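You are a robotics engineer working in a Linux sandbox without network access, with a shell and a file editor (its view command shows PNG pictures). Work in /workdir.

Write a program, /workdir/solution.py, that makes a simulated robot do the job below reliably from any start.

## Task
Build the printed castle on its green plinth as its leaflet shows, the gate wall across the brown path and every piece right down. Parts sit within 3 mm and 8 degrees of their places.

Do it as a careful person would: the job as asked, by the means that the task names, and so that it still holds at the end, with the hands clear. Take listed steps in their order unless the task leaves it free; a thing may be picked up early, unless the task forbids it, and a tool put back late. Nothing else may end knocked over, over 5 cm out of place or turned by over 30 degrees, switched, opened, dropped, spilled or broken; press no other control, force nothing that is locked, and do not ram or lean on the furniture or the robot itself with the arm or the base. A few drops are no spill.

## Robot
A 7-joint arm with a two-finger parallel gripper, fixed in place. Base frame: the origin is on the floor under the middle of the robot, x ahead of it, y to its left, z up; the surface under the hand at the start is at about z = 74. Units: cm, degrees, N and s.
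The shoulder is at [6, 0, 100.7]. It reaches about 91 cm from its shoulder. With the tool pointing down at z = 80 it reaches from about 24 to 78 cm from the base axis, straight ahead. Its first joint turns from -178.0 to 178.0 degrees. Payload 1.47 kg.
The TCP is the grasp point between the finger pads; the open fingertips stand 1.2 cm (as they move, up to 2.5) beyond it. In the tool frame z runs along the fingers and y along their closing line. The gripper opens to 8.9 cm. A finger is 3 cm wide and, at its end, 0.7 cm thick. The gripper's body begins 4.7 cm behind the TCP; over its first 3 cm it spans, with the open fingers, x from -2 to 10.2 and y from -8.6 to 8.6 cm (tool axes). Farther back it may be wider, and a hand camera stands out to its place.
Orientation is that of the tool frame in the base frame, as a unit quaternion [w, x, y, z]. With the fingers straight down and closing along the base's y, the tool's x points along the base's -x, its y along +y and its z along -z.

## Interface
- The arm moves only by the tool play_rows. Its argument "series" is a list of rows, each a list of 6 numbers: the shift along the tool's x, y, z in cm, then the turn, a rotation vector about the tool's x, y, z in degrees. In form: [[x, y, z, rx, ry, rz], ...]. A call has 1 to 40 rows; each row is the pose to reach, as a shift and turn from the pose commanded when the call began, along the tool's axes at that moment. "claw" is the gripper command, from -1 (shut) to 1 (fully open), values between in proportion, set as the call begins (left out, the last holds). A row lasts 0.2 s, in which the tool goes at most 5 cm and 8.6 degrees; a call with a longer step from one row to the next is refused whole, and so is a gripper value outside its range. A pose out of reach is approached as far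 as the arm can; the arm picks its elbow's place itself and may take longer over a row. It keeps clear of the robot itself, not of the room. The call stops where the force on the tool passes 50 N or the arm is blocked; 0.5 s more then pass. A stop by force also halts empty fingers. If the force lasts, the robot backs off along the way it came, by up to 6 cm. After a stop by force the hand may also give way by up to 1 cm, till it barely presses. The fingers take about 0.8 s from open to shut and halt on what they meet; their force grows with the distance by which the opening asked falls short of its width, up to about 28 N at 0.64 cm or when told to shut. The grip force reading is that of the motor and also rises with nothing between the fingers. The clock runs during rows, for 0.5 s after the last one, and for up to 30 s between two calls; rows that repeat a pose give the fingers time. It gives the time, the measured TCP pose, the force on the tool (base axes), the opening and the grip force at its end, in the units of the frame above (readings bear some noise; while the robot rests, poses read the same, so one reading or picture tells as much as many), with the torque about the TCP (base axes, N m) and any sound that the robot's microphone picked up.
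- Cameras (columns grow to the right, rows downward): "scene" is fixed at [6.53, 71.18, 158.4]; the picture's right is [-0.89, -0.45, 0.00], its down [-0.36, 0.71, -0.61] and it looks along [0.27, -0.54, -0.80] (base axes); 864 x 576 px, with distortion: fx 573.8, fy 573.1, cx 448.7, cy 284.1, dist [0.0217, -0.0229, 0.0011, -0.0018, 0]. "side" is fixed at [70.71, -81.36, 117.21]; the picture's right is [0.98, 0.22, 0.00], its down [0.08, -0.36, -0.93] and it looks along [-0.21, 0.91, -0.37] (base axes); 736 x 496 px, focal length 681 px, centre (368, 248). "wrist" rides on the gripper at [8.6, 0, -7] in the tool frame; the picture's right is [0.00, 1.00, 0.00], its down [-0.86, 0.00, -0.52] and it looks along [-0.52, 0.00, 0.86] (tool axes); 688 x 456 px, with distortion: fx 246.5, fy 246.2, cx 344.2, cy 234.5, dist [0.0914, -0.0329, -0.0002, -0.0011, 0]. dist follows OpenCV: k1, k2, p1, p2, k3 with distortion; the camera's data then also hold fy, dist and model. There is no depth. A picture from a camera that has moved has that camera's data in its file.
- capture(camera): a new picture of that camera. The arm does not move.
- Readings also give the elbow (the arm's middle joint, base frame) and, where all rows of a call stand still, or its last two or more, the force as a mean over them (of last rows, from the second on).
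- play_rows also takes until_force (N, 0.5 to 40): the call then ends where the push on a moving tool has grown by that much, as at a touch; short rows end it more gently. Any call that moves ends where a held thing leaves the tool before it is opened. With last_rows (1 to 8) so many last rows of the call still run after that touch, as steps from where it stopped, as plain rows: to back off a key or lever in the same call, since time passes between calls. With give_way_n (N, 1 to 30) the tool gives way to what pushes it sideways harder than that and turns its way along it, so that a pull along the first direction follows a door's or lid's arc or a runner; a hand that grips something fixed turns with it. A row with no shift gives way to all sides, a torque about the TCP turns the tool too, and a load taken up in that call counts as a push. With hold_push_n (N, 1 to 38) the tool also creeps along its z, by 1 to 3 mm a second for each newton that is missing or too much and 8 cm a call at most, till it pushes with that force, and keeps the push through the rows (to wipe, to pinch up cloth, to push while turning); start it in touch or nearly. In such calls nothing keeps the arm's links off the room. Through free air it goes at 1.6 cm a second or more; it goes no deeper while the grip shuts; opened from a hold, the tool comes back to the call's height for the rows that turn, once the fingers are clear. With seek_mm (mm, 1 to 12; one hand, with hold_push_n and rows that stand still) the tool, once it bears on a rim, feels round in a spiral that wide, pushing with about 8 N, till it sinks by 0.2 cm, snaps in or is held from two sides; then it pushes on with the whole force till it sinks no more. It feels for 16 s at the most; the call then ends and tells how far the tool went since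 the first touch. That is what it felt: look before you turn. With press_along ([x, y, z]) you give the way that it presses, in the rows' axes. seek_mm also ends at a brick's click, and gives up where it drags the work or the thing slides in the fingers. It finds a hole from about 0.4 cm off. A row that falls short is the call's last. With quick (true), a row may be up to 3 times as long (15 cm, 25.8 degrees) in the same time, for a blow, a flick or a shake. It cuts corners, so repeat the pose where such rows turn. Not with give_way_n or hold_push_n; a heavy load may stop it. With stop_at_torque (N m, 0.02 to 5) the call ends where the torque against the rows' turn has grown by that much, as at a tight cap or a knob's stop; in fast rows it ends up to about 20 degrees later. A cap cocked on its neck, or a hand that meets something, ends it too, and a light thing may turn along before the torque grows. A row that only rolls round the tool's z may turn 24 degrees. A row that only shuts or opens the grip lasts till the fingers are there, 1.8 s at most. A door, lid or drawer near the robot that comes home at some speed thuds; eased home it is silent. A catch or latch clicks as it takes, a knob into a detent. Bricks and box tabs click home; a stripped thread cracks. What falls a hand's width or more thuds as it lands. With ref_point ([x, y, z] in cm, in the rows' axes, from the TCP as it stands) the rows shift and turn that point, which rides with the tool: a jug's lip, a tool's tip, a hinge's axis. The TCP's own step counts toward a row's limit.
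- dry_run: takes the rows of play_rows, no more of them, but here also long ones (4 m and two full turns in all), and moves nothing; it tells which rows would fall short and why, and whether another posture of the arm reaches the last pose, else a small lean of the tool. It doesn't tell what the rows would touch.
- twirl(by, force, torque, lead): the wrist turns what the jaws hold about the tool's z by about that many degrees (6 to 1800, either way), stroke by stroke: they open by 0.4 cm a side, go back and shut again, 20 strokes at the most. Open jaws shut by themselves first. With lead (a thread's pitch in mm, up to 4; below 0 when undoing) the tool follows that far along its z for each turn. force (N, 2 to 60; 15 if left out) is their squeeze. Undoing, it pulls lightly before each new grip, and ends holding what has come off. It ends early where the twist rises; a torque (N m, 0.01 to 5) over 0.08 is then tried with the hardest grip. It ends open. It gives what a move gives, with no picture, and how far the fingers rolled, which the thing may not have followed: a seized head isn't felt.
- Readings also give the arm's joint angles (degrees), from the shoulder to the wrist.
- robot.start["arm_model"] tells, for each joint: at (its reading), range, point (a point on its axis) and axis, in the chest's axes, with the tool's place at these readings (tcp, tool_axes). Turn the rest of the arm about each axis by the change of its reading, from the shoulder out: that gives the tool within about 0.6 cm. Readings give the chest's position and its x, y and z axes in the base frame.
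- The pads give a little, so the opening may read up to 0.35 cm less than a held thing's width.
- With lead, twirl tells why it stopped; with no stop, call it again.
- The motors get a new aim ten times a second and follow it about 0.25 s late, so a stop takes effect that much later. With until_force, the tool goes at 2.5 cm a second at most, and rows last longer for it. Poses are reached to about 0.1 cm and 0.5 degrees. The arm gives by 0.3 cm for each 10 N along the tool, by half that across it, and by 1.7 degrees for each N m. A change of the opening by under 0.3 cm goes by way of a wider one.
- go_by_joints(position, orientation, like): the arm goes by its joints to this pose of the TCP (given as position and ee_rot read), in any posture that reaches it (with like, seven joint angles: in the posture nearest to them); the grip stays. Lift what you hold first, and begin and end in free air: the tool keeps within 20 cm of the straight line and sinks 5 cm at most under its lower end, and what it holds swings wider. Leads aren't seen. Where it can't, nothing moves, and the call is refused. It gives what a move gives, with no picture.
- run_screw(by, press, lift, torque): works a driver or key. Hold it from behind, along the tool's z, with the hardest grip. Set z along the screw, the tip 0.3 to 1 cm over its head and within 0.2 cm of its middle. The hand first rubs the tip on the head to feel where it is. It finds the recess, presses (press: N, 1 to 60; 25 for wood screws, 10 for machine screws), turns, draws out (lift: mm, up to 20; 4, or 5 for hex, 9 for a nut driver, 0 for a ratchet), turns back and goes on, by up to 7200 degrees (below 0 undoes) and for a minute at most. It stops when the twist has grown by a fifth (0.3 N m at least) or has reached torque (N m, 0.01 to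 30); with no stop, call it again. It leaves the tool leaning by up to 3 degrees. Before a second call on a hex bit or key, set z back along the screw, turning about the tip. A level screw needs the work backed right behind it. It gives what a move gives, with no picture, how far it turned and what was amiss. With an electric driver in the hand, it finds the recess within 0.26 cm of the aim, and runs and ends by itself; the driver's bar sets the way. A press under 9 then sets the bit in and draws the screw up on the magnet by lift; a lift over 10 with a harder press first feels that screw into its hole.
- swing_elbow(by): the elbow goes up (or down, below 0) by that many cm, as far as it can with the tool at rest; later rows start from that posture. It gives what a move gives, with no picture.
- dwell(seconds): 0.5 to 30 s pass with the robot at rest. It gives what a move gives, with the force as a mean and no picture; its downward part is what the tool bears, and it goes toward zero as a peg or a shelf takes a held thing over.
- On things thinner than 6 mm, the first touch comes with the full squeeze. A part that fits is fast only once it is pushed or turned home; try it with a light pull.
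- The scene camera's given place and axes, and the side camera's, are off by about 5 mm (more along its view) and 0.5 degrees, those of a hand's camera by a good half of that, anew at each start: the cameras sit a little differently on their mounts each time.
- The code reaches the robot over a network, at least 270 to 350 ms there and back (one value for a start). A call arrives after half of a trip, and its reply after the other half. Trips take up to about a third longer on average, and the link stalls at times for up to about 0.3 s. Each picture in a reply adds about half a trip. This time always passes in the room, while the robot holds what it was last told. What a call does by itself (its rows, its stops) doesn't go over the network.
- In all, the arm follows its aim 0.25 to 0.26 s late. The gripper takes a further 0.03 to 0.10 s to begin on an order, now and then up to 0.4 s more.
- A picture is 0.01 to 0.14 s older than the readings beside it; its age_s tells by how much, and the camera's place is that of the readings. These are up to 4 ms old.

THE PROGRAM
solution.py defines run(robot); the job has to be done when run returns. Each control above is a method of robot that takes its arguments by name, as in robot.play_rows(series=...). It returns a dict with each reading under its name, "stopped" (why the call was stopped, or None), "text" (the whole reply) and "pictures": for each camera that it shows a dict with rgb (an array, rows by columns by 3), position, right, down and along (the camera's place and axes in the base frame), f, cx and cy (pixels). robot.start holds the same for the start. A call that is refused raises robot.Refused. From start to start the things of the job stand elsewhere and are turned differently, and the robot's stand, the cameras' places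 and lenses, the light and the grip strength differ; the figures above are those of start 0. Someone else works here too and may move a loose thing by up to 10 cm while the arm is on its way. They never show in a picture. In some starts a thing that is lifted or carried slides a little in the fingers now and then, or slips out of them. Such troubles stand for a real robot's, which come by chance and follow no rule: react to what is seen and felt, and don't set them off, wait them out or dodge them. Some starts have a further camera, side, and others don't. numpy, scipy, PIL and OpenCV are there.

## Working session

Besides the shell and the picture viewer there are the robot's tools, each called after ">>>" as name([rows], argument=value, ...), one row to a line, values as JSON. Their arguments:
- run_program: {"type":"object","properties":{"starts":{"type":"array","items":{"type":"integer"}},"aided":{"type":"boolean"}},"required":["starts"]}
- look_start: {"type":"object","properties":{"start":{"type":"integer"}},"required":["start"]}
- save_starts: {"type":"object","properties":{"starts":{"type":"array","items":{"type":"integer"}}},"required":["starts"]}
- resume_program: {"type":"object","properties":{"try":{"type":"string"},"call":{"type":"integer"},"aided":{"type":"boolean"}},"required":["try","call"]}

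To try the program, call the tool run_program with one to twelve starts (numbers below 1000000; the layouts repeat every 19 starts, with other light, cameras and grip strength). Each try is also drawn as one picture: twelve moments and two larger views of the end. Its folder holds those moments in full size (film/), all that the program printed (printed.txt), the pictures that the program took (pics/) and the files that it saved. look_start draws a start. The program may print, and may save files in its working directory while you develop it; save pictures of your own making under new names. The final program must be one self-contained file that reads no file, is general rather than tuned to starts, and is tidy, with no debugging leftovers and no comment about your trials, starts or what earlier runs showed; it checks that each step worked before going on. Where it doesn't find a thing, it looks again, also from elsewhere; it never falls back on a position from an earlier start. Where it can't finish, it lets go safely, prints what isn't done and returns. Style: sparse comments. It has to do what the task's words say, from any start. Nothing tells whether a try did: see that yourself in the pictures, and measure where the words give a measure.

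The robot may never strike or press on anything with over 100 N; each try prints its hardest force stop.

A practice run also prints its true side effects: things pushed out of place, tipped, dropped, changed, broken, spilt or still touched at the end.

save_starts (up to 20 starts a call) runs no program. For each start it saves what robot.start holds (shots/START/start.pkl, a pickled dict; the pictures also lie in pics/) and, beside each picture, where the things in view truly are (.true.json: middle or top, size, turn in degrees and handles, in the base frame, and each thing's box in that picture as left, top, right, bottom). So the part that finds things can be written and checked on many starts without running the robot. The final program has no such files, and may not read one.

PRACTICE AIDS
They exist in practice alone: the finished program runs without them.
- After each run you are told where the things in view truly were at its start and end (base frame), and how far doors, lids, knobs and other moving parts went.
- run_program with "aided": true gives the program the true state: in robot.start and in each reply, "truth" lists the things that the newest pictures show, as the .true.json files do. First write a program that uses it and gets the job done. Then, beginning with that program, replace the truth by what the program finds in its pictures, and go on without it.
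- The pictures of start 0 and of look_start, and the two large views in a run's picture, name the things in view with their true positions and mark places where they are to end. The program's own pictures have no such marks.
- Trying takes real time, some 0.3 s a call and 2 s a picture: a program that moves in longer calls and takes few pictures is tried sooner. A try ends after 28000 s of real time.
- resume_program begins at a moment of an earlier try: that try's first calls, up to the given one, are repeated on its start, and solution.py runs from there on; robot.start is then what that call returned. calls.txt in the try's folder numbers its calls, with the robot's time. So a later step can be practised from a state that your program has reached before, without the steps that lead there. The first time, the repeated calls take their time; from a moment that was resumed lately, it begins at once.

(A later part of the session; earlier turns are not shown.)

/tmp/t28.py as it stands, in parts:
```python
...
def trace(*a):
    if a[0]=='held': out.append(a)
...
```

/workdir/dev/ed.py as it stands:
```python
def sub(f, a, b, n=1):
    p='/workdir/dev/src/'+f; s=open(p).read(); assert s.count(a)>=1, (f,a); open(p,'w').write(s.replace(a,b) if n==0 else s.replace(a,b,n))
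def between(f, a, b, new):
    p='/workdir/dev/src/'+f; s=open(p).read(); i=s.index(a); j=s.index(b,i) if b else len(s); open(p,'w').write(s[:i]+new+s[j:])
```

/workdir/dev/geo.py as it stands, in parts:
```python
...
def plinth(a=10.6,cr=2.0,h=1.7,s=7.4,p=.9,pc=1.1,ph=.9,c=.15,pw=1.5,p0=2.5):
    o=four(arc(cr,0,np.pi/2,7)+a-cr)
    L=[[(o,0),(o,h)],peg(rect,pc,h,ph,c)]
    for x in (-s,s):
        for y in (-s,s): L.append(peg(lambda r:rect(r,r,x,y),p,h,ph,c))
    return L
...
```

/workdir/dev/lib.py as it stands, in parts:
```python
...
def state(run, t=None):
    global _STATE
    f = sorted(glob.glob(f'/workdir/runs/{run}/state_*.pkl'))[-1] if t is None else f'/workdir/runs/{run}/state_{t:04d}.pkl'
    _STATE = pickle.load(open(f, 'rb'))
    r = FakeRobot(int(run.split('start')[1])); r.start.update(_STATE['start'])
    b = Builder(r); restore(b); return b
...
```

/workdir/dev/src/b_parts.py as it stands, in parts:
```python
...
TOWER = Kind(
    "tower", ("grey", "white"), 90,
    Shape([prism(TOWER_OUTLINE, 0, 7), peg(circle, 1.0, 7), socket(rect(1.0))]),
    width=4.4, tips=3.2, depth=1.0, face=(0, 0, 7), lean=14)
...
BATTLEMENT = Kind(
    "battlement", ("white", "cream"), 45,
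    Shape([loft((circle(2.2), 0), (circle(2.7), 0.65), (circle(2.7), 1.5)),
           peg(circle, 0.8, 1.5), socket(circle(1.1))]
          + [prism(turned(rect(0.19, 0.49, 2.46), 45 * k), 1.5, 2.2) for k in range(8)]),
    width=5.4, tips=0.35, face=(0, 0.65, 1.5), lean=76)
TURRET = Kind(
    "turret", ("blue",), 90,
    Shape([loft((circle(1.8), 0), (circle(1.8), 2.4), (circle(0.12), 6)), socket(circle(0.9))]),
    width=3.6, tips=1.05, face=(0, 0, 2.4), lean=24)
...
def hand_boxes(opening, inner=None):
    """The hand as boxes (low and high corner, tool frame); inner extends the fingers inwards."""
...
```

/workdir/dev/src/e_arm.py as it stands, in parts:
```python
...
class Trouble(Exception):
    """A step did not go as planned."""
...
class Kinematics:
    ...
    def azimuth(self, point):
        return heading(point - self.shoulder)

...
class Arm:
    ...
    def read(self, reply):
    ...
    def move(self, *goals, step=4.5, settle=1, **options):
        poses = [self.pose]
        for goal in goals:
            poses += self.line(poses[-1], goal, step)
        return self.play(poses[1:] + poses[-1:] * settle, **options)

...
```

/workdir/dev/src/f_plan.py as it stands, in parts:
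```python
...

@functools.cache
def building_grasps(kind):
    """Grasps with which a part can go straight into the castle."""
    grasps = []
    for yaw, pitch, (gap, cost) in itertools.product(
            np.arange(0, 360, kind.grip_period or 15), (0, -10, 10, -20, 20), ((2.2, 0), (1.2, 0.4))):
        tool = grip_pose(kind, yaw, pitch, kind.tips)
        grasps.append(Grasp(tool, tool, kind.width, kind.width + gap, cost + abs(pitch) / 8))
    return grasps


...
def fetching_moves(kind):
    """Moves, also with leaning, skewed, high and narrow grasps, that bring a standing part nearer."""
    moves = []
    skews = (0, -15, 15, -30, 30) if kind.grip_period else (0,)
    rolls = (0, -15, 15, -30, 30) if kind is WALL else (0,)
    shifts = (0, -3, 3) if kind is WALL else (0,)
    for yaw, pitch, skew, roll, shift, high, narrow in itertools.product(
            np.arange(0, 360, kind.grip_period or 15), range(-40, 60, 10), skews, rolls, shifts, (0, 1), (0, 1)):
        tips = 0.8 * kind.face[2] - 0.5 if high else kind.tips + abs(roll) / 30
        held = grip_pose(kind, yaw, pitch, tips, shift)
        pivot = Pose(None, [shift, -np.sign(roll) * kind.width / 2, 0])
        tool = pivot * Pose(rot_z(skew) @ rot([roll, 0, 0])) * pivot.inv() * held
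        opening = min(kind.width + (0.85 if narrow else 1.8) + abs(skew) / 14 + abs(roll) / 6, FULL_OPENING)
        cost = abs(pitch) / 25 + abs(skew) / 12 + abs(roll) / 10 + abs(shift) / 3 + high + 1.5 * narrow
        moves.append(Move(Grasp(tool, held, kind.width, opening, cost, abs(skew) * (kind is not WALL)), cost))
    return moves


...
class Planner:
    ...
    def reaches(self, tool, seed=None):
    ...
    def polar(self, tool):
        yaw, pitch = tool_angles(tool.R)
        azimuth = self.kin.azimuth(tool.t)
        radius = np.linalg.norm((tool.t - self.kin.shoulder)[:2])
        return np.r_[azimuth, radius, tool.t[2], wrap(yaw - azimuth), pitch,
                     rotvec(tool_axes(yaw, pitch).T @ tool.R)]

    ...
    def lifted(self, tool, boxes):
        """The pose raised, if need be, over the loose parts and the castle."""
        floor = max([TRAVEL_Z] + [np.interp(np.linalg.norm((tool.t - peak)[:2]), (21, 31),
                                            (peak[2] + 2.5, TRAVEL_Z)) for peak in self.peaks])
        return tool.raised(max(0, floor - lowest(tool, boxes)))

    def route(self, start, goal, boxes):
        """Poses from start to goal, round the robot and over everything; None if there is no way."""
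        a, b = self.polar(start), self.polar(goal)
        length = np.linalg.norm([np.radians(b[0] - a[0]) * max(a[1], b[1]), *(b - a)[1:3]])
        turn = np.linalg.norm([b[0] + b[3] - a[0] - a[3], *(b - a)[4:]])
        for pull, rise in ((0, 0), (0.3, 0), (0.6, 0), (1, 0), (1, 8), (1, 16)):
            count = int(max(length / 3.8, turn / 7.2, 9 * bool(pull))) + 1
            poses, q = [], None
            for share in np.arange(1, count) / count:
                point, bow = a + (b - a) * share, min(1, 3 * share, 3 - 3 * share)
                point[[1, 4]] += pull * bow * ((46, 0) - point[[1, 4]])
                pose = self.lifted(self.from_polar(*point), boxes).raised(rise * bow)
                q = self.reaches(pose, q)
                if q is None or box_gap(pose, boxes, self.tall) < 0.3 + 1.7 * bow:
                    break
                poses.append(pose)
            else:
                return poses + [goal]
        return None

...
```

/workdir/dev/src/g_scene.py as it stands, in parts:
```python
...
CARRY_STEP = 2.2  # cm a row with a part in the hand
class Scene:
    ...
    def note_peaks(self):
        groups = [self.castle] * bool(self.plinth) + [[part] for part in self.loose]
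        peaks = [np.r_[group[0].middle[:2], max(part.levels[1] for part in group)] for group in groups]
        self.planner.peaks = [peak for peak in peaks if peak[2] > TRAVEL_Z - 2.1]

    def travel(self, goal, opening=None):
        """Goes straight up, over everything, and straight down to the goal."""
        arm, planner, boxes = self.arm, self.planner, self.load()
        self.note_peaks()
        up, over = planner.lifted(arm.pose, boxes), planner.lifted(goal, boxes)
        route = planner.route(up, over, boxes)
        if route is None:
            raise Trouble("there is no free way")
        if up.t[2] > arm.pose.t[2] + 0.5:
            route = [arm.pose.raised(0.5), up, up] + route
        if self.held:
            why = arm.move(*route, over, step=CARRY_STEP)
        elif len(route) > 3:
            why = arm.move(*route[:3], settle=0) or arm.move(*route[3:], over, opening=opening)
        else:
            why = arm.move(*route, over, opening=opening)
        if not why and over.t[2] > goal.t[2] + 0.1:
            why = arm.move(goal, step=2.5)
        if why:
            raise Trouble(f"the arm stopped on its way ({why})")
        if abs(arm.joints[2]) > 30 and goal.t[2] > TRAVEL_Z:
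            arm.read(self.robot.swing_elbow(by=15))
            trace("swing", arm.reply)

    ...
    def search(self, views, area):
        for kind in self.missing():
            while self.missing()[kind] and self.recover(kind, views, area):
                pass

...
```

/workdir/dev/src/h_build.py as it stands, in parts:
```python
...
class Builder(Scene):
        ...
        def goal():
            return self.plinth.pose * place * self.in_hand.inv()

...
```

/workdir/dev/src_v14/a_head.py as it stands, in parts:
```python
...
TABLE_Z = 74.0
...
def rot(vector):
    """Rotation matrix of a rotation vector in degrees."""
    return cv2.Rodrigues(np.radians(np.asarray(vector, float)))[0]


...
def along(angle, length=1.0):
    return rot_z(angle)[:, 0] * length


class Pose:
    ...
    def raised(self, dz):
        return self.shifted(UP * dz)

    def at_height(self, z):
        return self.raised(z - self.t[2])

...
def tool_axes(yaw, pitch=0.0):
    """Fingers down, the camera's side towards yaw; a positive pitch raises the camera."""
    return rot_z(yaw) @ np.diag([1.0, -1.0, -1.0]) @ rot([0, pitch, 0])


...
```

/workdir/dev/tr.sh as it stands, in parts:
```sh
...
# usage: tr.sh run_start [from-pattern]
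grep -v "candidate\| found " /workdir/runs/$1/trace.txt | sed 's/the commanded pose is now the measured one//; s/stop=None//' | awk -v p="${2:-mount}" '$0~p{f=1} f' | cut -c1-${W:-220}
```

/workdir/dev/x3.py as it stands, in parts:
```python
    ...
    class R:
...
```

View /workdir/v/m1.png

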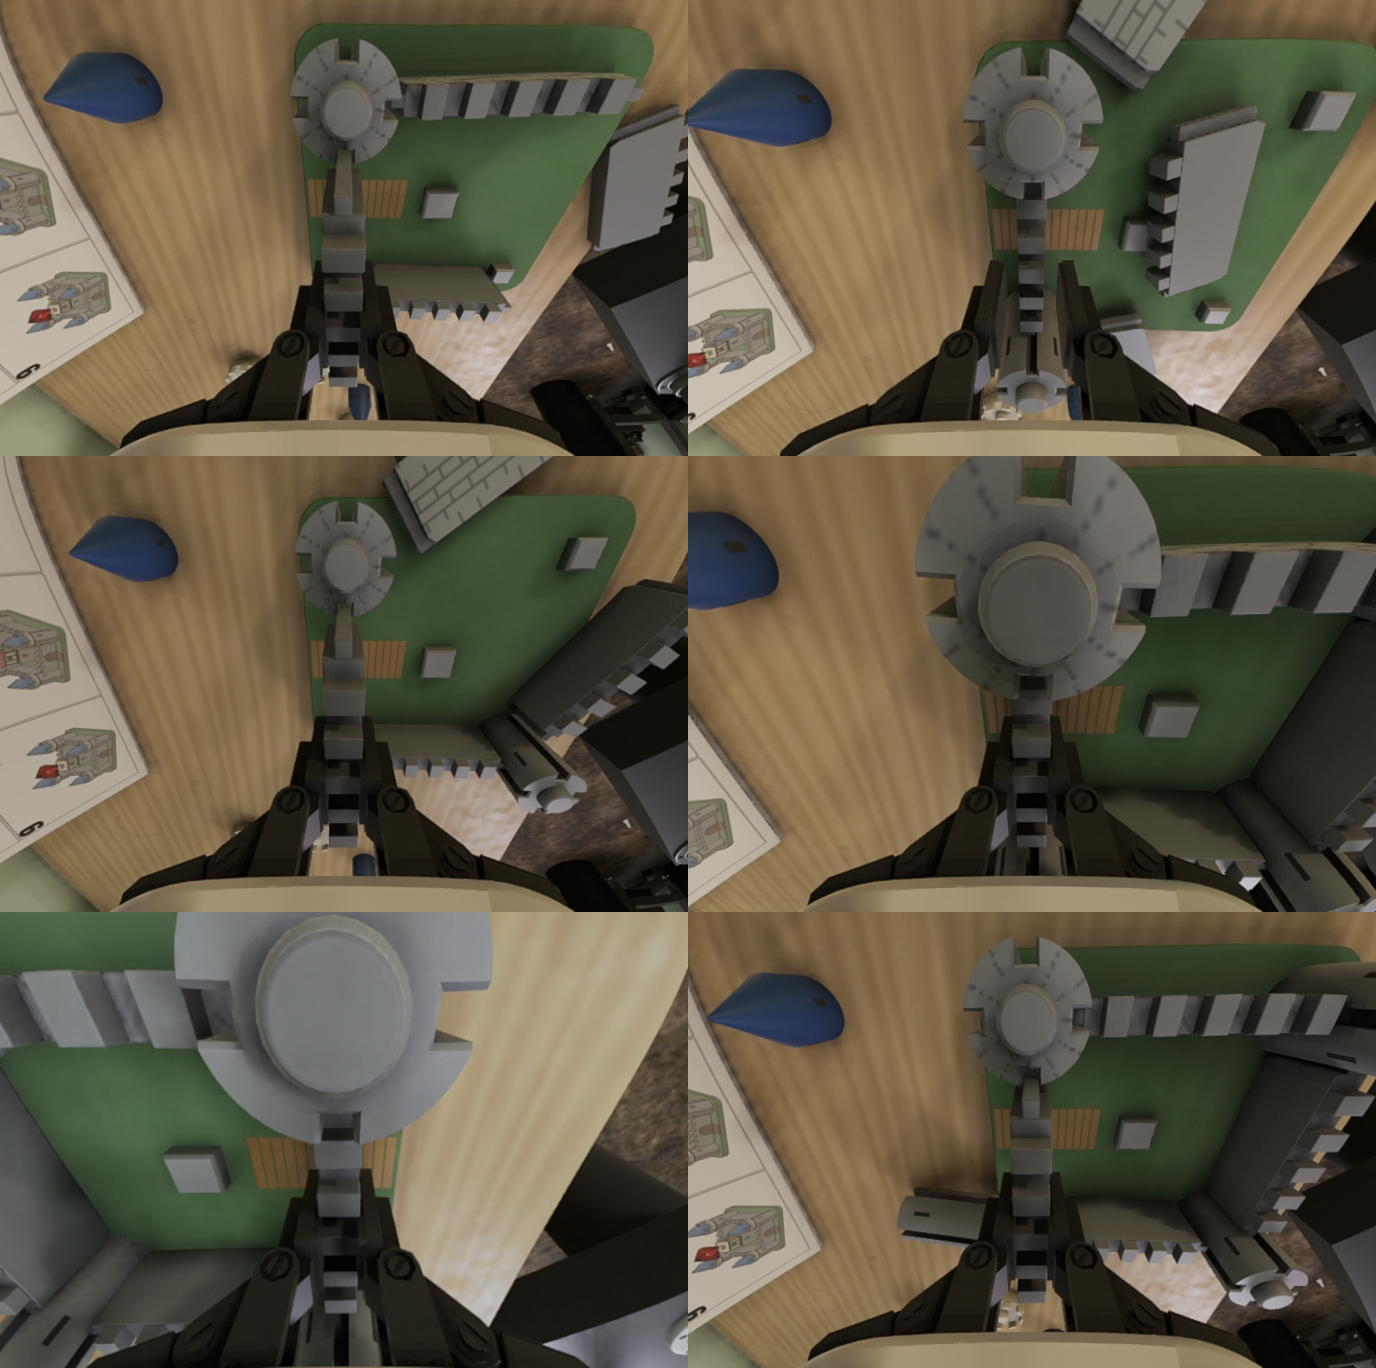

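```bash
cd /workdir; for f in b_parts f_plan g_scene; do cp dev/src_v14/$f.py dev/src/; done; python3 - <<'E'
exec(open('dev/ed.py').read())
between('h_build.py', '        if kind is TOWER:\n            outwards', '        trace("seated"', '')
E
grep -n "turret" runs/028_start223/trace.txt | grep -v candidate | cut -c1-150 | head -60; cat dev/src/d_search.py | sed -n 150,270p
```

```text
78:  96 found turret <63.14 38.17 74.00 yaw 60.8 tilt 0.0> 0.00
80:  96 found turret <26.78 46.29 74.00 yaw 34.1 tilt 0.0> 0.00
82:  96 found turret <20.88 56.05 74.00 yaw 91.2 tilt 0.0> 0.00
83:  96 found turret <25.77 68.13 74.00 yaw 87.1 tilt 0.0> 0.00
528: 682 STEP turret 5.81 <63.14 38.17 74.00 yaw 60.8 tilt 0.0> [-75.00 0.00] 5.80
533: 690 confirm turret 0.97 [-0.03, 0.08, 0.0] 3.77
536: 694 confirm turret 0.71 [-0.02, 0.01, 0.0] 8.71
543: 707 held turret [0.82 0.79 0.71] [0.0, 0.0, 0.05] [0.0, -0.0, 0.0] 
548: 711 held turret [0.78 0.76 0.71] [0.0, 0.0, 0.0] [0.0, -0.0, -0.0] 
553: 715 held turret [0.79 0.76 0.71] [0.0, 0.0, 0.0] [0.0, -0.0, -0.0] 
558: 719 seated turret [0.05, -0.04, 0.11] [0.22, 0.63, 1.5]
562: 726 stays turret 0.93 70 [0.08, 0.06, 0.09] [-0.39, 0.29, -0.02]
564: 729 STEP turret 5.93 <26.78 46.29 74.00 yaw 34.1 tilt 0.0> [45.00 0.00] 5.80
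570: 738 confirm turret 0.97 [0.01, 0.04, 0.0] 3.93
573: 743 confirm turret 0.62 [-0.01, -0.04, 0.0] 2.37
580: 760 held turret [0.80 0.77 0.78] [0.0, -0.0, 0.05] [-0.0, -0.0, 0.0] 
585: 765 held turret [0.78 0.75 0.74] [0.0, 0.0, 0.0] [-0.0, -0.0, -0.0] 
590: 772 seated turret [0.04, 0.03, 0.1] [0.43, 0.14, 1.2]
594: 780 stays turret 0.95 69 [0.09, -0.02, 0.03] [0.05, -0.05, 0.03]
596: 782 STEP turret 7.23 <20.88 56.05 74.00 yaw 91.2 tilt 0.0> [-15.00 0.00] 5.80
602: 792 confirm turret 0.98 [0.01, 0.04, 0.0] -1.15
605: 797 confirm turret 0.63 [-0.01, -0.1, 0.0] 3.08
612: 813 held turret [0.78 0.75 0.69] [0.0, 0.0, 0.02] [0.0, -0.0, -0.0] 
617: 818 held turret [0.84 0.81 0.73] [0.0, 0.0, 0.0] [0.0, -0.0, -0.0] 
622: 824 seated turret [-0.04, 0.03, 0.08] [-0.91, 0.65, 0.7]
626: 831 stays turret 0.85 72 [0.08, -0.0, 0.09] [-0.41, -0.28, -0.16]
628: 833 STEP turret 8.26 <25.77 68.13 74.00 yaw 87.1 tilt 0.0> [0.00 0.00] 5.80
633: 841 confirm turret 0.98 [0.01, 0.05, 0.0] 1.71
636: 846 confirm turret 0.55 [0.02, -0.08, 0.0] -8.59
643: 859 held turret [0.79 0.76 0.72] [0.0, -0.0, 0.03] [0.0, 0.0, 0.0] 
648: 864 held turret [0.84 0.81 0.76] [0.0, 0.0, 0.0] [0.0, -0.0, 0.0] 
653: 868 seated turret [0.09, 0.03, 0.1] [0.43, 0.85, 0.6]
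657: 873 stays turret 0.93 69 [0.0, 0.07, 0.1] [0.41, 0.12, 0.27]
811:1082 stays turret 0.92 221 [-0.0, -0.02, -0.0] [-0.06, 0.13, -0.55]
812:1082 stays turret 0.94 217 [0.05, 0.01, -0.03] [-0.03, -0.19, -0.17]
813:1082 stays turret 0.95 156 [0.06, -0.01, 0.07] [0.1, -0.33, 0.06]
814:1082 stays turret 0.90 147 [0.13, 0.08, 0.1] [-0.15, 0.08, -0.3]
            return plinth
    return None


def find_leaflet(views, area, known):
    """The leaning leaflet, found by its lower edge and its white face; None if there is none."""
    masks = [view.cover([view.hand, *known], 2) for view in views]
    paper = [(2 * view.share(LEAFLET.colours) - 1 - view.share(["wood"])) * ~mask
             for view, mask in zip(views, masks)]

    def whiteness(pose):
        outlines = [view.outline(Part(LEAFLET, pose)) for view in views]
        return sum((image[window][::3, ::3] * inside[::3, ::3]).sum()
                   for image, (window, inside) in zip(paper, outlines))

    guesses = [pose * flat(0, 0, 0, side) * flat(0, -2.5, 0) for side in (0, 180)
               for _, pose in candidates(LEAFLET_FOOT, views, masks, area)[:40]]
    steps = np.array(list(itertools.product((0, -1, 1), repeat=3))) * [1, 1, 2]
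    for pose in sorted(guesses, key=whiteness, reverse=True)[:3]:
        for size in (4, 4, 4, 2, 2, 1, 0.5):
            pose = max((pose * flat(x, y, 0, turn) for x, y, turn in size * steps), key=whiteness)
        leaflet = Part(LEAFLET, pose)
        near = sorted(views, key=lambda view: np.linalg.norm(view.camera.t - leaflet.middle))[:8]
        edges = fit([leaflet], near, known, (3, 3, 0, 0, 0, 15), reaches=WIDE)[1]
        trace("candidate", "leaflet", leaflet.pose, whiteness(pose) / 1e5, edges, 0, fill(leaflet, views, masks))
        if edges > 0.35 and fill(leaflet, views, masks) > 0.6:
            return leaflet
    return None


def tints_at(points, normal, part, views, others):
    """Mean tint of a patch on a part, for each view that shows the patch."""
    result = []
    for view in views:
        pixels = view.project(points)
        seen = view.inside(pixels) & (unit(view.camera.t - points) @ normal > 0.2)
        for other in [view.hand, *others]:
            if other is not part:
                seen &= ~other.hides(view.camera.t, points)
        if seen.mean() > 0.6:
            u, v = np.round(pixels[seen]).astype(int).T
            result.append(view.tint[v, u].mean(0))
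    return np.reshape(result, (-1, 3))


def path_side(plinth, views, others):
    """The quarter turn after which the path runs along the plinth's -y, or None."""
    patch = np.array([[x, -y, 1.6] for x in (-0.7, 0, 0.7) for y in range(4, 10)])
    redness = []
    for angle in (0, 90, 180, 270):
        tints = tints_at(plinth.pose(patch @ rot_z(angle).T), UP, plinth, views, others)
        redness.append(np.median(tints[:, 1]) if len(tints) else -1)
    return 90 * int(np.argmax(redness)) if max(redness) > -0.18 else None


def door_warmth(wall, views, others):
    """How warm in colour the middle of a wall's face looks: above zero for the gate's door."""
    tints = []
    for side in (-1, 1):
        patch = np.array([[x, 0.7 * side, z] for x in (-0.6, 0, 0.6) for z in (0.8, 1.4, 2.0)])
        tints.extend(tints_at(wall.pose(patch), side * wall.pose.R[:, 1], wall, views, others))
    return float(np.median([red - cool for cool, red, _ in tints])) if tints else 0.0


def face_windows(turret, views):
    """Turns a turret's pose so that its dark windows lie on its axes."""
    angles = np.arange(0, 360, 2)
    normals = arc(1, 0, 358, 180) @ turret.pose.R[:, :2].T
    darkness = np.zeros(45)
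    for view in views:
        rings = [turret.pose(UP * z) + 1.8 * normals for z in (1.35, 1.55, 1.75)]
        blue = np.log(np.mean([cv2.remap(view.rgb[..., 2], np.float32(view.project(ring))[None], None,
                                         cv2.INTER_LINEAR)[0] for ring in rings], 0) + 4)
        blue = ndimage.uniform_filter1d(blue, 5, mode="wrap")
        dip = np.minimum(np.roll(blue, 7), np.roll(blue, -7)) - blue
        facing = (unit(view.camera.t - rings[1]) * normals).sum(1)
        seen = view.inside(view.project(rings[1])) & ~view.hand.hides(view.camera.t, rings[1])
        weight = seen * facing.clip(0) / np.linalg.norm(view.camera.t - turret.middle) ** 2
        darkness += (dip.clip(0) * weight).reshape(4, 45).sum(0)
    turret.pose = turret.pose * Pose(rot_z(wrap(angles[darkness.argmax()], 90)))


def face_pennant(flag, views):
    """Turns a flag's pose so that its pennant lies where the pictures are yellow."""
    def yellowness(pose):
        outlines = [(view.colours["yellow"], *view.outline(Part(FLAG, pose))) for view in views]
        return sum((yellow[window][inside] - 80.0).sum() for yellow, window, inside in outlines)

    flag.pose = max((flag.pose * Pose(rot_z(angle)) for angle in range(0, 360, 4)), key=yellowness)


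def ground(views, area, known):
    """Points where a part could lie, spots well within the bench, and points on other jobs' things."""
    xs, ys = (np.arange(a, b, 0.7) for a, b in area.T)
    cells = np.array(list(itertools.product(xs, ys, [TABLE_Z])))
    votes = np.zeros((3, len(cells)))
    for view in views:
        pixels = view.project(cells + UP * 0.3)
        index = np.nonzero(view.inside(pixels))[0]
        u, v = np.round(pixels[index]).astype(int).T
        free = ~view.cover([view.hand, *known], 4)[v, u]
        wood, bright = view.share(["wood", "timber"])[v, u], view.tint[v, u, 2] > -0.6
        votes[:, index] += free * np.array([np.ones(len(u)), wood * bright, (1 - wood) * bright])
    seen, bare, strewn = votes
    under, behind = np.zeros((2, len(cells)), bool)
    for part in known:
        local, corners = part.pose.local(cells)[:, :2], part.kind.shape.corners[:, :2]
        if part.kind is LEAFLET:
            behind |= (abs(local[:, 0]) < 21) & (local[:, 1] > 3)
        else:
            under |= (abs(local) < abs(corners).max(0) + 1.5).all(1)
    bench = (under | (bare > 0.6 * np.maximum(seen, 1)) & ~behind).reshape(len(xs), -1)
    room = ndimage.distance_transform_edt(ndimage.binary_closing(bench, iterations=2)) * 0.7
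    patches = ndimage.label(room > 1.5)[0].ravel()
    top = np.isin(patches, patches[under]) & (patches > 0)
    rim = ConvexHull([part.middle[:2] for part in known]).equations
    near = (cells[:, :2] @ rim[:, :2].T + rim[:, 2]).max(1) < 8
    spots = cells[top & near & (room.ravel() > 6.5)][::7]
    return cells[top], spots, cells[strewn > 0.8 * np.maximum(seen, 2)] + UP * 1.8
```

```bash
cd /workdir; sed -n 564,594p runs/028_start223/trace.txt | sed 's/stop=None//; s/q=\[[^]]*\]//' | cut -c1-170
```

```text
 729 STEP turret 5.93 <26.78 46.29 74.00 yaw 34.1 tilt 0.0> [45.00 0.00] 5.80
 731 play 3 [32.41, 28.43, 95.13] [-0.25, 0.1, 0.08] {} t=555.3 F=[0.6, 0.3, 0.7] op=4.73 g=0   
 734 play 8 [26.78, 46.29, 92.44] [0.01, 0.11, -0.17] {'claw': 0.3077790304396846} t=557.7 F=[1.3, -1.0, -0.3] op=5.85 g=0   ['mean force: [0.39, 0.49, -0.62]']
 736 play 4 [26.78, 46.29, 84.92] [0.02, -0.1, 0.1] {} t=559.4 F=[-0.1, 1.3, -0.3] op=5.85 g=0   
 736 swing t=560.5 F=[-0.6, 0.0, -0.1] op=5.85 g=0   ['out of reach, approached as far as the arm can: row 1']
 738 look <26.87 46.19 85.04 yaw 79.2 tilt 179.9>
 738 confirm turret 0.97 [0.01, 0.04, 0.0] 3.93
 742 play 3 [26.79, 46.34, 77.47] [-0.12, -0.13, -0.12] {'until_force': 5} t=565.0 F=[0.0, -0.7, 0.0] op=5.85 g=0   
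 743 look <26.71 46.21 77.38 yaw 79.1 tilt 179.6>
 743 confirm turret 0.62 [-0.01, -0.04, 0.0] 2.37
 743 miss [-0.1, -0.05, 0.1]
 746 play 3 [26.71, 46.21, 77.38] [-0.03, -0.0, -0.01] {'claw': -1.0} t=567.7 F=[0.4, 0.1, -0.6] op=3.60 g=28   ['mean force: [-0.2, 0.15, 0.13]']
 748 look <26.71 46.21 77.38 yaw 79.1 tilt 179.6>
 748 gripped 0.68 [0.0, 0.02, -0.02] [0.1, -0.04, 0.0]
 758 play 34 [42.93, 17.79, 95.97] [-0.07, -0.06, 0.09] {} t=575.9 F=[0.2, 0.9, 0.6] op=3.53 g=28   ['mean force: [-0.32, -0.01, -0.47]']
 760 look <42.94 17.72 96.03 yaw 0.4 tilt 179.8>
 760 held turret [0.80 0.77 0.78] [0.0, -0.0, 0.05] [-0.0, -0.0, 0.0] 
 760 castle <42.84 28.50 74.00 yaw 135.5 tilt 0.0> 0.68 0.81 151
 760 error [0.16, -0.0, 8.63] [0.14, 0.08, -0.11]
 763 play 4 [42.83, 17.85, 88.6] [-0.08, 0.07, 0.01] {'give_way_n': 1} t=578.5 F=[0.3, 0.5, -0.7] op=3.53 g=28   
 765 look <42.86 17.86 88.58 yaw 0.4 tilt 179.7>
 765 held turret [0.78 0.75 0.74] [0.0, 0.0, 0.0] [-0.0, -0.0, -0.0] 
 766 castle <42.84 28.50 74.00 yaw 135.5 tilt 0.0> 0.69 0.80 253
 766 error [0.03, 0.01, 1.18] [-0.24, -0.23, -0.06]
 772 play 1 [42.83, 17.85, 87.18] [-0.06, -0.01, 0.32] {'give_way_n': 1, 'until_force': 4} t=581.3 F=[-0.4, 0.2, 1.2] op=3.53 g=28  stop=stopped in row 1: the force on th
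 772 push 4 [-0.06, -0.01, 0.1] [-0.4, 0.2, 1.2]
 772 seated turret [0.04, 0.03, 0.1] [0.43, 0.14, 1.2]
 776 play 3 [42.77, 17.84, 87.5] [0.01, 0.0, 0.0] {'claw': 0.06651634723788047} t=583.1 F=[0.9, -0.2, -0.1] op=4.71 g=0   ['mean force: [0.14, -0.07, -0.08]']
 778 play 3 [42.78, 17.84, 92.3] [-0.09, 0.1, 0.0] {} t=584.5 F=[-1.0, -0.2, 0.7] op=4.71 g=0   
 780 look <42.80 17.91 92.32 yaw 0.4 tilt 179.8>
 780 stays turret 0.95 69 [0.09, -0.02, 0.03] [0.05, -0.05, 0.03]
```

```bash
cd /workdir; cat > /tmp/o1.py <<'E'
import glob,re,collections,sys,numpy as np
D=collections.defaultdict(list)
for f in glob.glob('/workdir/runs/0*/trace.txt'):
    cur=None
    for l in open(f):
        w=l.split()
        if len(w)<2: continue
        if w[1]=='dump': cur=None
        if w[1]=='STEP' and w[2] in ('turret','tower','battlement'):
            m=re.search(r'> \[(\S+) (\S+)\]',l)
            if m: cur=[]; D[w[2],round(float(m.group(1)))%90].append(cur)
        if cur is not None and w[1]=='play' and 'g=0 ' not in l:
            m=re.search(r'op=(\S+)',l); cur.append(float(m.group(1)))
for k in sorted(D):
    v=np.array([(c[0],c[-1]) for c in D[k] if len(c)>2 and c[-1]>2])
    print(k,len(v),'first %.3f'%np.median(v[:,0]),'last %.3f'%np.median(v[:,1]),'changed',(abs(v[:,0]-v[:,1])>0.025).sum(), 'min %.2f max %.2f'%(v[:,1].min(),v[:,1].max()))
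E
python3 /tmp/o1.py
```

```text
('battlement', 0) 31 first 5.400 last 5.400 changed 0 min 5.36 max 5.44
('battlement', 15) 16 first 5.365 last 5.365 changed 0 min 5.33 max 5.41
('battlement', 30) 7 first 5.380 last 5.380 changed 0 min 5.35 max 5.42
('battlement', 45) 32 first 5.400 last 5.400 changed 0 min 5.35 max 5.44
('battlement', 60) 13 first 5.390 last 5.390 changed 1 min 5.34 max 5.41
('battlement', 75) 17 first 5.380 last 5.380 changed 0 min 5.35 max 5.41
('tower', 0) 134 first 4.340 last 4.340 changed 7 min 4.26 max 4.39
('tower', 15) 21 first 4.360 last 4.360 changed 0 min 4.33 max 4.39
('tower', 30) 5 first 4.400 last 4.400 changed 0 min 4.38 max 4.41
('tower', 45) 8 first 4.395 last 4.395 changed 0 min 4.38 max 4.41
('tower', 60) 5 first 4.400 last 4.400 changed 0 min 4.40 max 4.40
('tower', 75) 18 first 4.360 last 4.360 changed 0 min 4.33 max 4.40
('turret', 0) 23 first 3.590 last 3.590 changed 1 min 3.51 max 3.64
('turret', 15) 15 first 3.570 last 3.570 changed 0 min 3.55 max 3.59
('turret', 30) 3 first 3.560 last 3.550 changed 1 min 3.50 max 3.57
('turret', 45) 15 first 3.610 last 3.600 changed 2 min 3.53 max 3.62
('turret', 60) 25 first 3.560 last 3.560 changed 0 min 3.53 max 3.59
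('turret', 75) 23 first 3.550 last 3.550 changed 0 min 3.51 max 3.58
```

```bash
cd /workdir; python3 - <<'E'
exec(open('dev/ed.py').read())
sub('f_plan.py', '''@functools.cache
def building_grasps''', '''def grip_yaws(kind):
    if kind in (BATTLEMENT, TURRET):  # gripped on a facet, they don't roll between the pads
        return np.arange(11.25, 360, 22.5)
    return np.arange(0, 360, kind.grip_period or 15)


@functools.cache
def building_grasps''')
sub('f_plan.py', 'np.arange(0, 360, kind.grip_period or 15), (0, -10', 'grip_yaws(kind), (0, -10')
sub('f_plan.py', 'np.arange(0, 360, kind.grip_period or 15), range(-40', 'grip_yaws(kind), range(-40')
E
for s in 205 194; do grep -B4 "fell short" runs/014_start$s/trace.txt | grep -v "candidate\|found" | sed 's/stop=None//; s/F=.*q=/q=/' | cut -c1-190 | head -22; done
```

```text
1883 play 3 [75.37, 18.87, 77.41] [-0.05, 0.02, 0.11] {'claw': -1.0} t=859.1 q=[3, 66, 14, 50, 8, 64, 91]  ['mean force: [-0.05, 0.0, 1.02]']
1884 look <75.37 18.84 77.47 yaw -85.8 tilt 160.0>
1884 gripped 0.82 [-0.01, 0.01, 0.01] [0.11, 0.02, 0.04]
1888 play 31 [56.43, -3.97, 92.46] [18.54, 22.95, 1.61] {} t=862.6 q=[6, 68, 14, 19, 7, 91, 98]  ['out of reach, approached as far as the arm can: row 9 (row 9: the arm is stretched; short b
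1888 TROUBLE the arm stopped on its way (fell short)
1888 dump 0862
1889 play 24 [56.45, -3.97, 92.46] [18.5, 22.77, 2.06] {} t=864.1 q=[6, 66, 14, 21, 7, 90, 97]  ['out of reach, approached as far as the arm can: row 2 (row 2: the arm is stretched; short by
1889 TROUBLE the arm stopped on its way (fell short)
1889 dump 0864
1891 play 24 [56.45, -3.97, 92.46] [18.28, 22.67, 2.78] {} t=865.5 q=[4, 63, 16, 26, 5, 89, 98]  ['out of reach, approached as far as the arm can: row 2 (row 2: the arm is stretched; short b
1891 TROUBLE the arm stopped on its way (fell short)
1891 dump 0865
1893 play 23 [56.45, -3.97, 92.46] [18.22, 22.61, 3.36] {} t=866.9 q=[4, 62, 18, 27, 4, 89, 98]  ['out of reach, approached as far as the arm can: row 2 (row 2: the arm is stretched; short b
1893 TROUBLE the arm stopped on its way (fell short)
1986 play 3 [82.38, 13.74, 77.34] [0.02, -0.06, 0.04] {'claw': -1.0} t=998.0 q=[4, 70, 8, 45, 7, 50, -45]  ['mean force: [0.03, 0.21, -0.05]']
1988 look <82.38 13.76 77.33 yaw 46.5 tilt 160.0>
1988 gripped 0.76 [0.03, 0.01, -0.01] [0.08, -0.03, 0.07]
1993 play 29 [59.42, 25.62, 97.4] [23.08, -11.88, -5.92] {} t=1002.0 q=[5, 68, 8, 25, 5, 71, -41]  ['out of reach, approached as far as the arm can: row 9 (row 9: the arm is stretched; short
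1993 TROUBLE the arm stopped on its way (fell short)
1993 dump 1002
1998 play 38 [38.87, 35.96, 95.55] [43.4, -22.25, -2.84] {} t=1003.6 q=[5, 69, 8, 21, 5, 74, -40]  ['out of reach, approached as far as the arm can: row 2 (row 2: the arm is stretched; short
1998 TROUBLE the arm stopped on its way (fell short)
```

```bash
cd /workdir; grep -B12 -A22 -m1 "fell short" runs/014_start205/trace.txt | grep -v "candidate\|found" | sed 's/stop=None//; s/F=.*q=/q=/' | cut -c1-330 | grep -v "^.... dump" | sed -n '1,14p;20,36p'
```

```text
1874 play 13 [75.25, 18.78, 95.46] [-0.37, 0.1, -0.1] {'claw': 0.6846513126107263} t=849.4 q=[7, 64, 9, 23, 12, 90, 96]  ['mean force: [-0.44, 0.11, -0.03]']
1876 play 6 [75.25, 18.78, 83.79] [0.17, -0.1, 0.22] {} t=851.7 q=[3, 62, 15, 46, 7, 71, 93]  
1877 look <75.51 18.65 84.01 yaw -86.0 tilt 159.8>
1877 confirm storey 0.63 [0.08, 0.0, -0.0] 0.13
1879 play 3 [75.34, 18.78, 77.49] [-0.05, 0.12, -0.05] {'until_force': 5} t=856.4 q=[3, 66, 14, 50, 8, 63, 91]  
1881 look <75.37 18.87 77.41 yaw -85.8 tilt 160.1>
1881 confirm storey 0.53 [-0.01, 0.17, 0.0] -0.13
1881 miss [0.1, -0.03, 0.05]
1883 play 3 [75.37, 18.87, 77.41] [-0.05, 0.02, 0.11] {'claw': -1.0} t=859.1 q=[3, 66, 14, 50, 8, 64, 91]  ['mean force: [-0.05, 0.0, 1.02]']
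1884 look <75.37 18.84 77.47 yaw -85.8 tilt 160.0>
1884 gripped 0.82 [-0.01, 0.01, 0.01] [0.11, 0.02, 0.04]
1888 play 31 [56.43, -3.97, 92.46] [18.54, 22.95, 1.61] {} t=862.6 q=[6, 68, 14, 19, 7, 91, 98]  ['out of reach, approached as far as the arm can: row 9 (row 9: the arm is stretched; short by 1.2 cm and 0.0 degrees)']
1888 TROUBLE the arm stopped on its way (fell short)
1889 play 24 [56.45, -3.97, 92.46] [18.5, 22.77, 2.06] {} t=864.1 q=[6, 66, 14, 21, 7, 90, 97]  ['out of reach, approached as far as the arm can: row 2 (row 2: the arm is stretched; short by 1.6 cm and 0.0 degrees)']
1900 play 23 [56.45, -3.97, 92.46] [-0.18, 0.09, -0.21] {} t=872.8 q=[-28, 13, 17, 109, 17, 64, 66]  ['mean force: [-0.31, -0.18, -1.2]']
1903 play 7 [56.45, -3.97, 79.42] [-0.01, 0.01, 0.09] {} t=875.1 q=[-29, 26, 19, 115, 15, 46, 63]  
1904 look <56.52 -4.03 79.48 yaw -85.8 tilt 160.3>
1905 held storey [0.75 0.72 0.55] [-0.0, 0.0, -0.0] [-0.0, -0.0, -0.01] 
1907 play 2 [56.45, -3.97, 78.02] [-0.07, 0.2, -0.03] {} t=877.8 q=[-28, 28, 18, 115, 15, 45, 63]  
1909 play 2 [56.45, -3.97, 76.22] [-0.05, 0.04, 1.31] {'until_force': 2.5} t=879.9 q=[-28, 28, 18, 115, 15, 44, 63] stop=stopped in row 1: the force on the tool changed by as much as was asked; the commanded pose now lies on the row's line, as far along as the tool got ["stopped in row 1: the force on the tool changed by as much
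1911 play 3 [56.4, -3.93, 77.53] [0.0, 0.0, 0.0] {'claw': 0.30552423900789183} t=881.8 q=[-28, 28, 18, 115, 15, 44, 63]  ['mean force: [0.12, -0.02, -0.21]']
1912 play 5 [56.4, -3.93, 90.44] [0.09, -0.22, -0.18] {} t=883.8 q=[-29, 16, 18, 110, 16, 62, 66]  
1913 play 7 [54.64, -7.45, 90.4] [-0.14, 0.16, 0.16] {'claw': 1.0} t=886.2 q=[-22, 8, 14, 118, -2, 54, 107]  ['mean force: [-0.07, -0.43, -0.06]']
1915 look <54.54 -7.36 90.53 yaw -114.0 tilt 179.7>
1916 play 3 [54.29, -6.58, 91.67] [-0.01, -0.06, 0.07] {} t=888.6 q=[-20, 6, 15, 118, -8, 55, 93]  
```

```bash
cd /workdir; python3 - <<'E'
exec(open('dev/ed.py').read())
sub('f_plan.py', '''    def route(self, start''', '''    def climb(self, tool, boxes):
        """Poses straight up till all is cleared; where the arm would be stretched, the tool leans back."""
        axis = along(self.kin.azimuth(tool.t) - 90)
        for lean in range(0, 31, 6) if self.polar(tool)[1] > 55 else ():
            top = self.lifted(Pose(rot(axis * lean) @ tool.R, tool.t), boxes)
            if self.reaches(top) is not None:
                return [tool.at_height(np.clip(TABLE_Z + 14, tool.t[2], top.t[2]))] * bool(lean) + [top]
        return [self.lifted(tool, boxes)]

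    def route(self, start''')
between('g_scene.py', '        up, over = planner.lifted(arm.pose', '        if why:\n            raise Trouble(f"the arm stopped', '''        rise, (*fall, over) = planner.climb(arm.pose, boxes), planner.climb(goal, boxes)
        route = planner.route(rise[-1], over, boxes)
        if route is None:
            raise Trouble("there is no free way")
        if rise[-1].t[2] > arm.pose.t[2] + 0.5:
            route = [arm.pose.raised(0.5), *rise, rise[-1]] + route
        if self.held:
            why = arm.move(*route, over, step=CARRY_STEP)
        elif len(route) > 3:
            why = arm.move(*route[:3], settle=0) or arm.move(*route[3:], over, opening=opening)
        else:
            why = arm.move(*route, over, opening=opening)
        if not why and (fall or over.t[2] > goal.t[2] + 0.1):
            why = arm.move(*fall, goal, step=2.5)
''')
E
cat > /tmp/c1.py <<'E'
exec(open('/workdir/dev/lib.py').read())
for run,t,tool in (('014_start205',862,Pose(tool_axes(-85.8,20),[75.37,18.84,77.47])),('014_start205',862,Pose(tool_axes(-85.8,-20),[75.37,18.84,77.47])),('014_start194',1002,Pose(tool_axes(46.5,20),[82.38,13.76,77.33]))):
    b=state(run,t); b.note_peaks(); P=b.planner; boxes=hand_boxes(5)
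    r=P.climb(tool,boxes)
    print([ (p.t.round(1), round(180-p.tilt), P.reaches(p) is not None, (p.t-24*p.R[:,2]).round()) for p in r], b.plinth.pose.t)
    rt=P.route(r[-1],P.lifted(Pose(tool_axes(-85.8,20),[56.4,-4,80]),boxes),boxes); print(rt and len(rt))
E
python3 /tmp/c1.py
```

```text
[(array([75.4, 18.8, 88. ]), 20, False, array([ 75.,  27., 111.])), (array([75.4, 18.8, 95.8]), 21, True, array([ 70.,  26., 118.]))] [55.  22.9 74. ]
9
[(array([75.4, 18.8, 88. ]), 20, True, array([ 76.,  11., 111.])), (array([75.4, 18.8, 95.6]), 22, True, array([ 74.,  10., 118.]))] [55.  22.9 74. ]
9
[(array([82.4, 13.8, 88. ]), 20, True, array([ 77.,   8., 111.])), (array([82.4, 13.8, 91.4]), 25, True, array([ 74.,   7., 113.]))] [59.73 25.92 74.  ]
19
```

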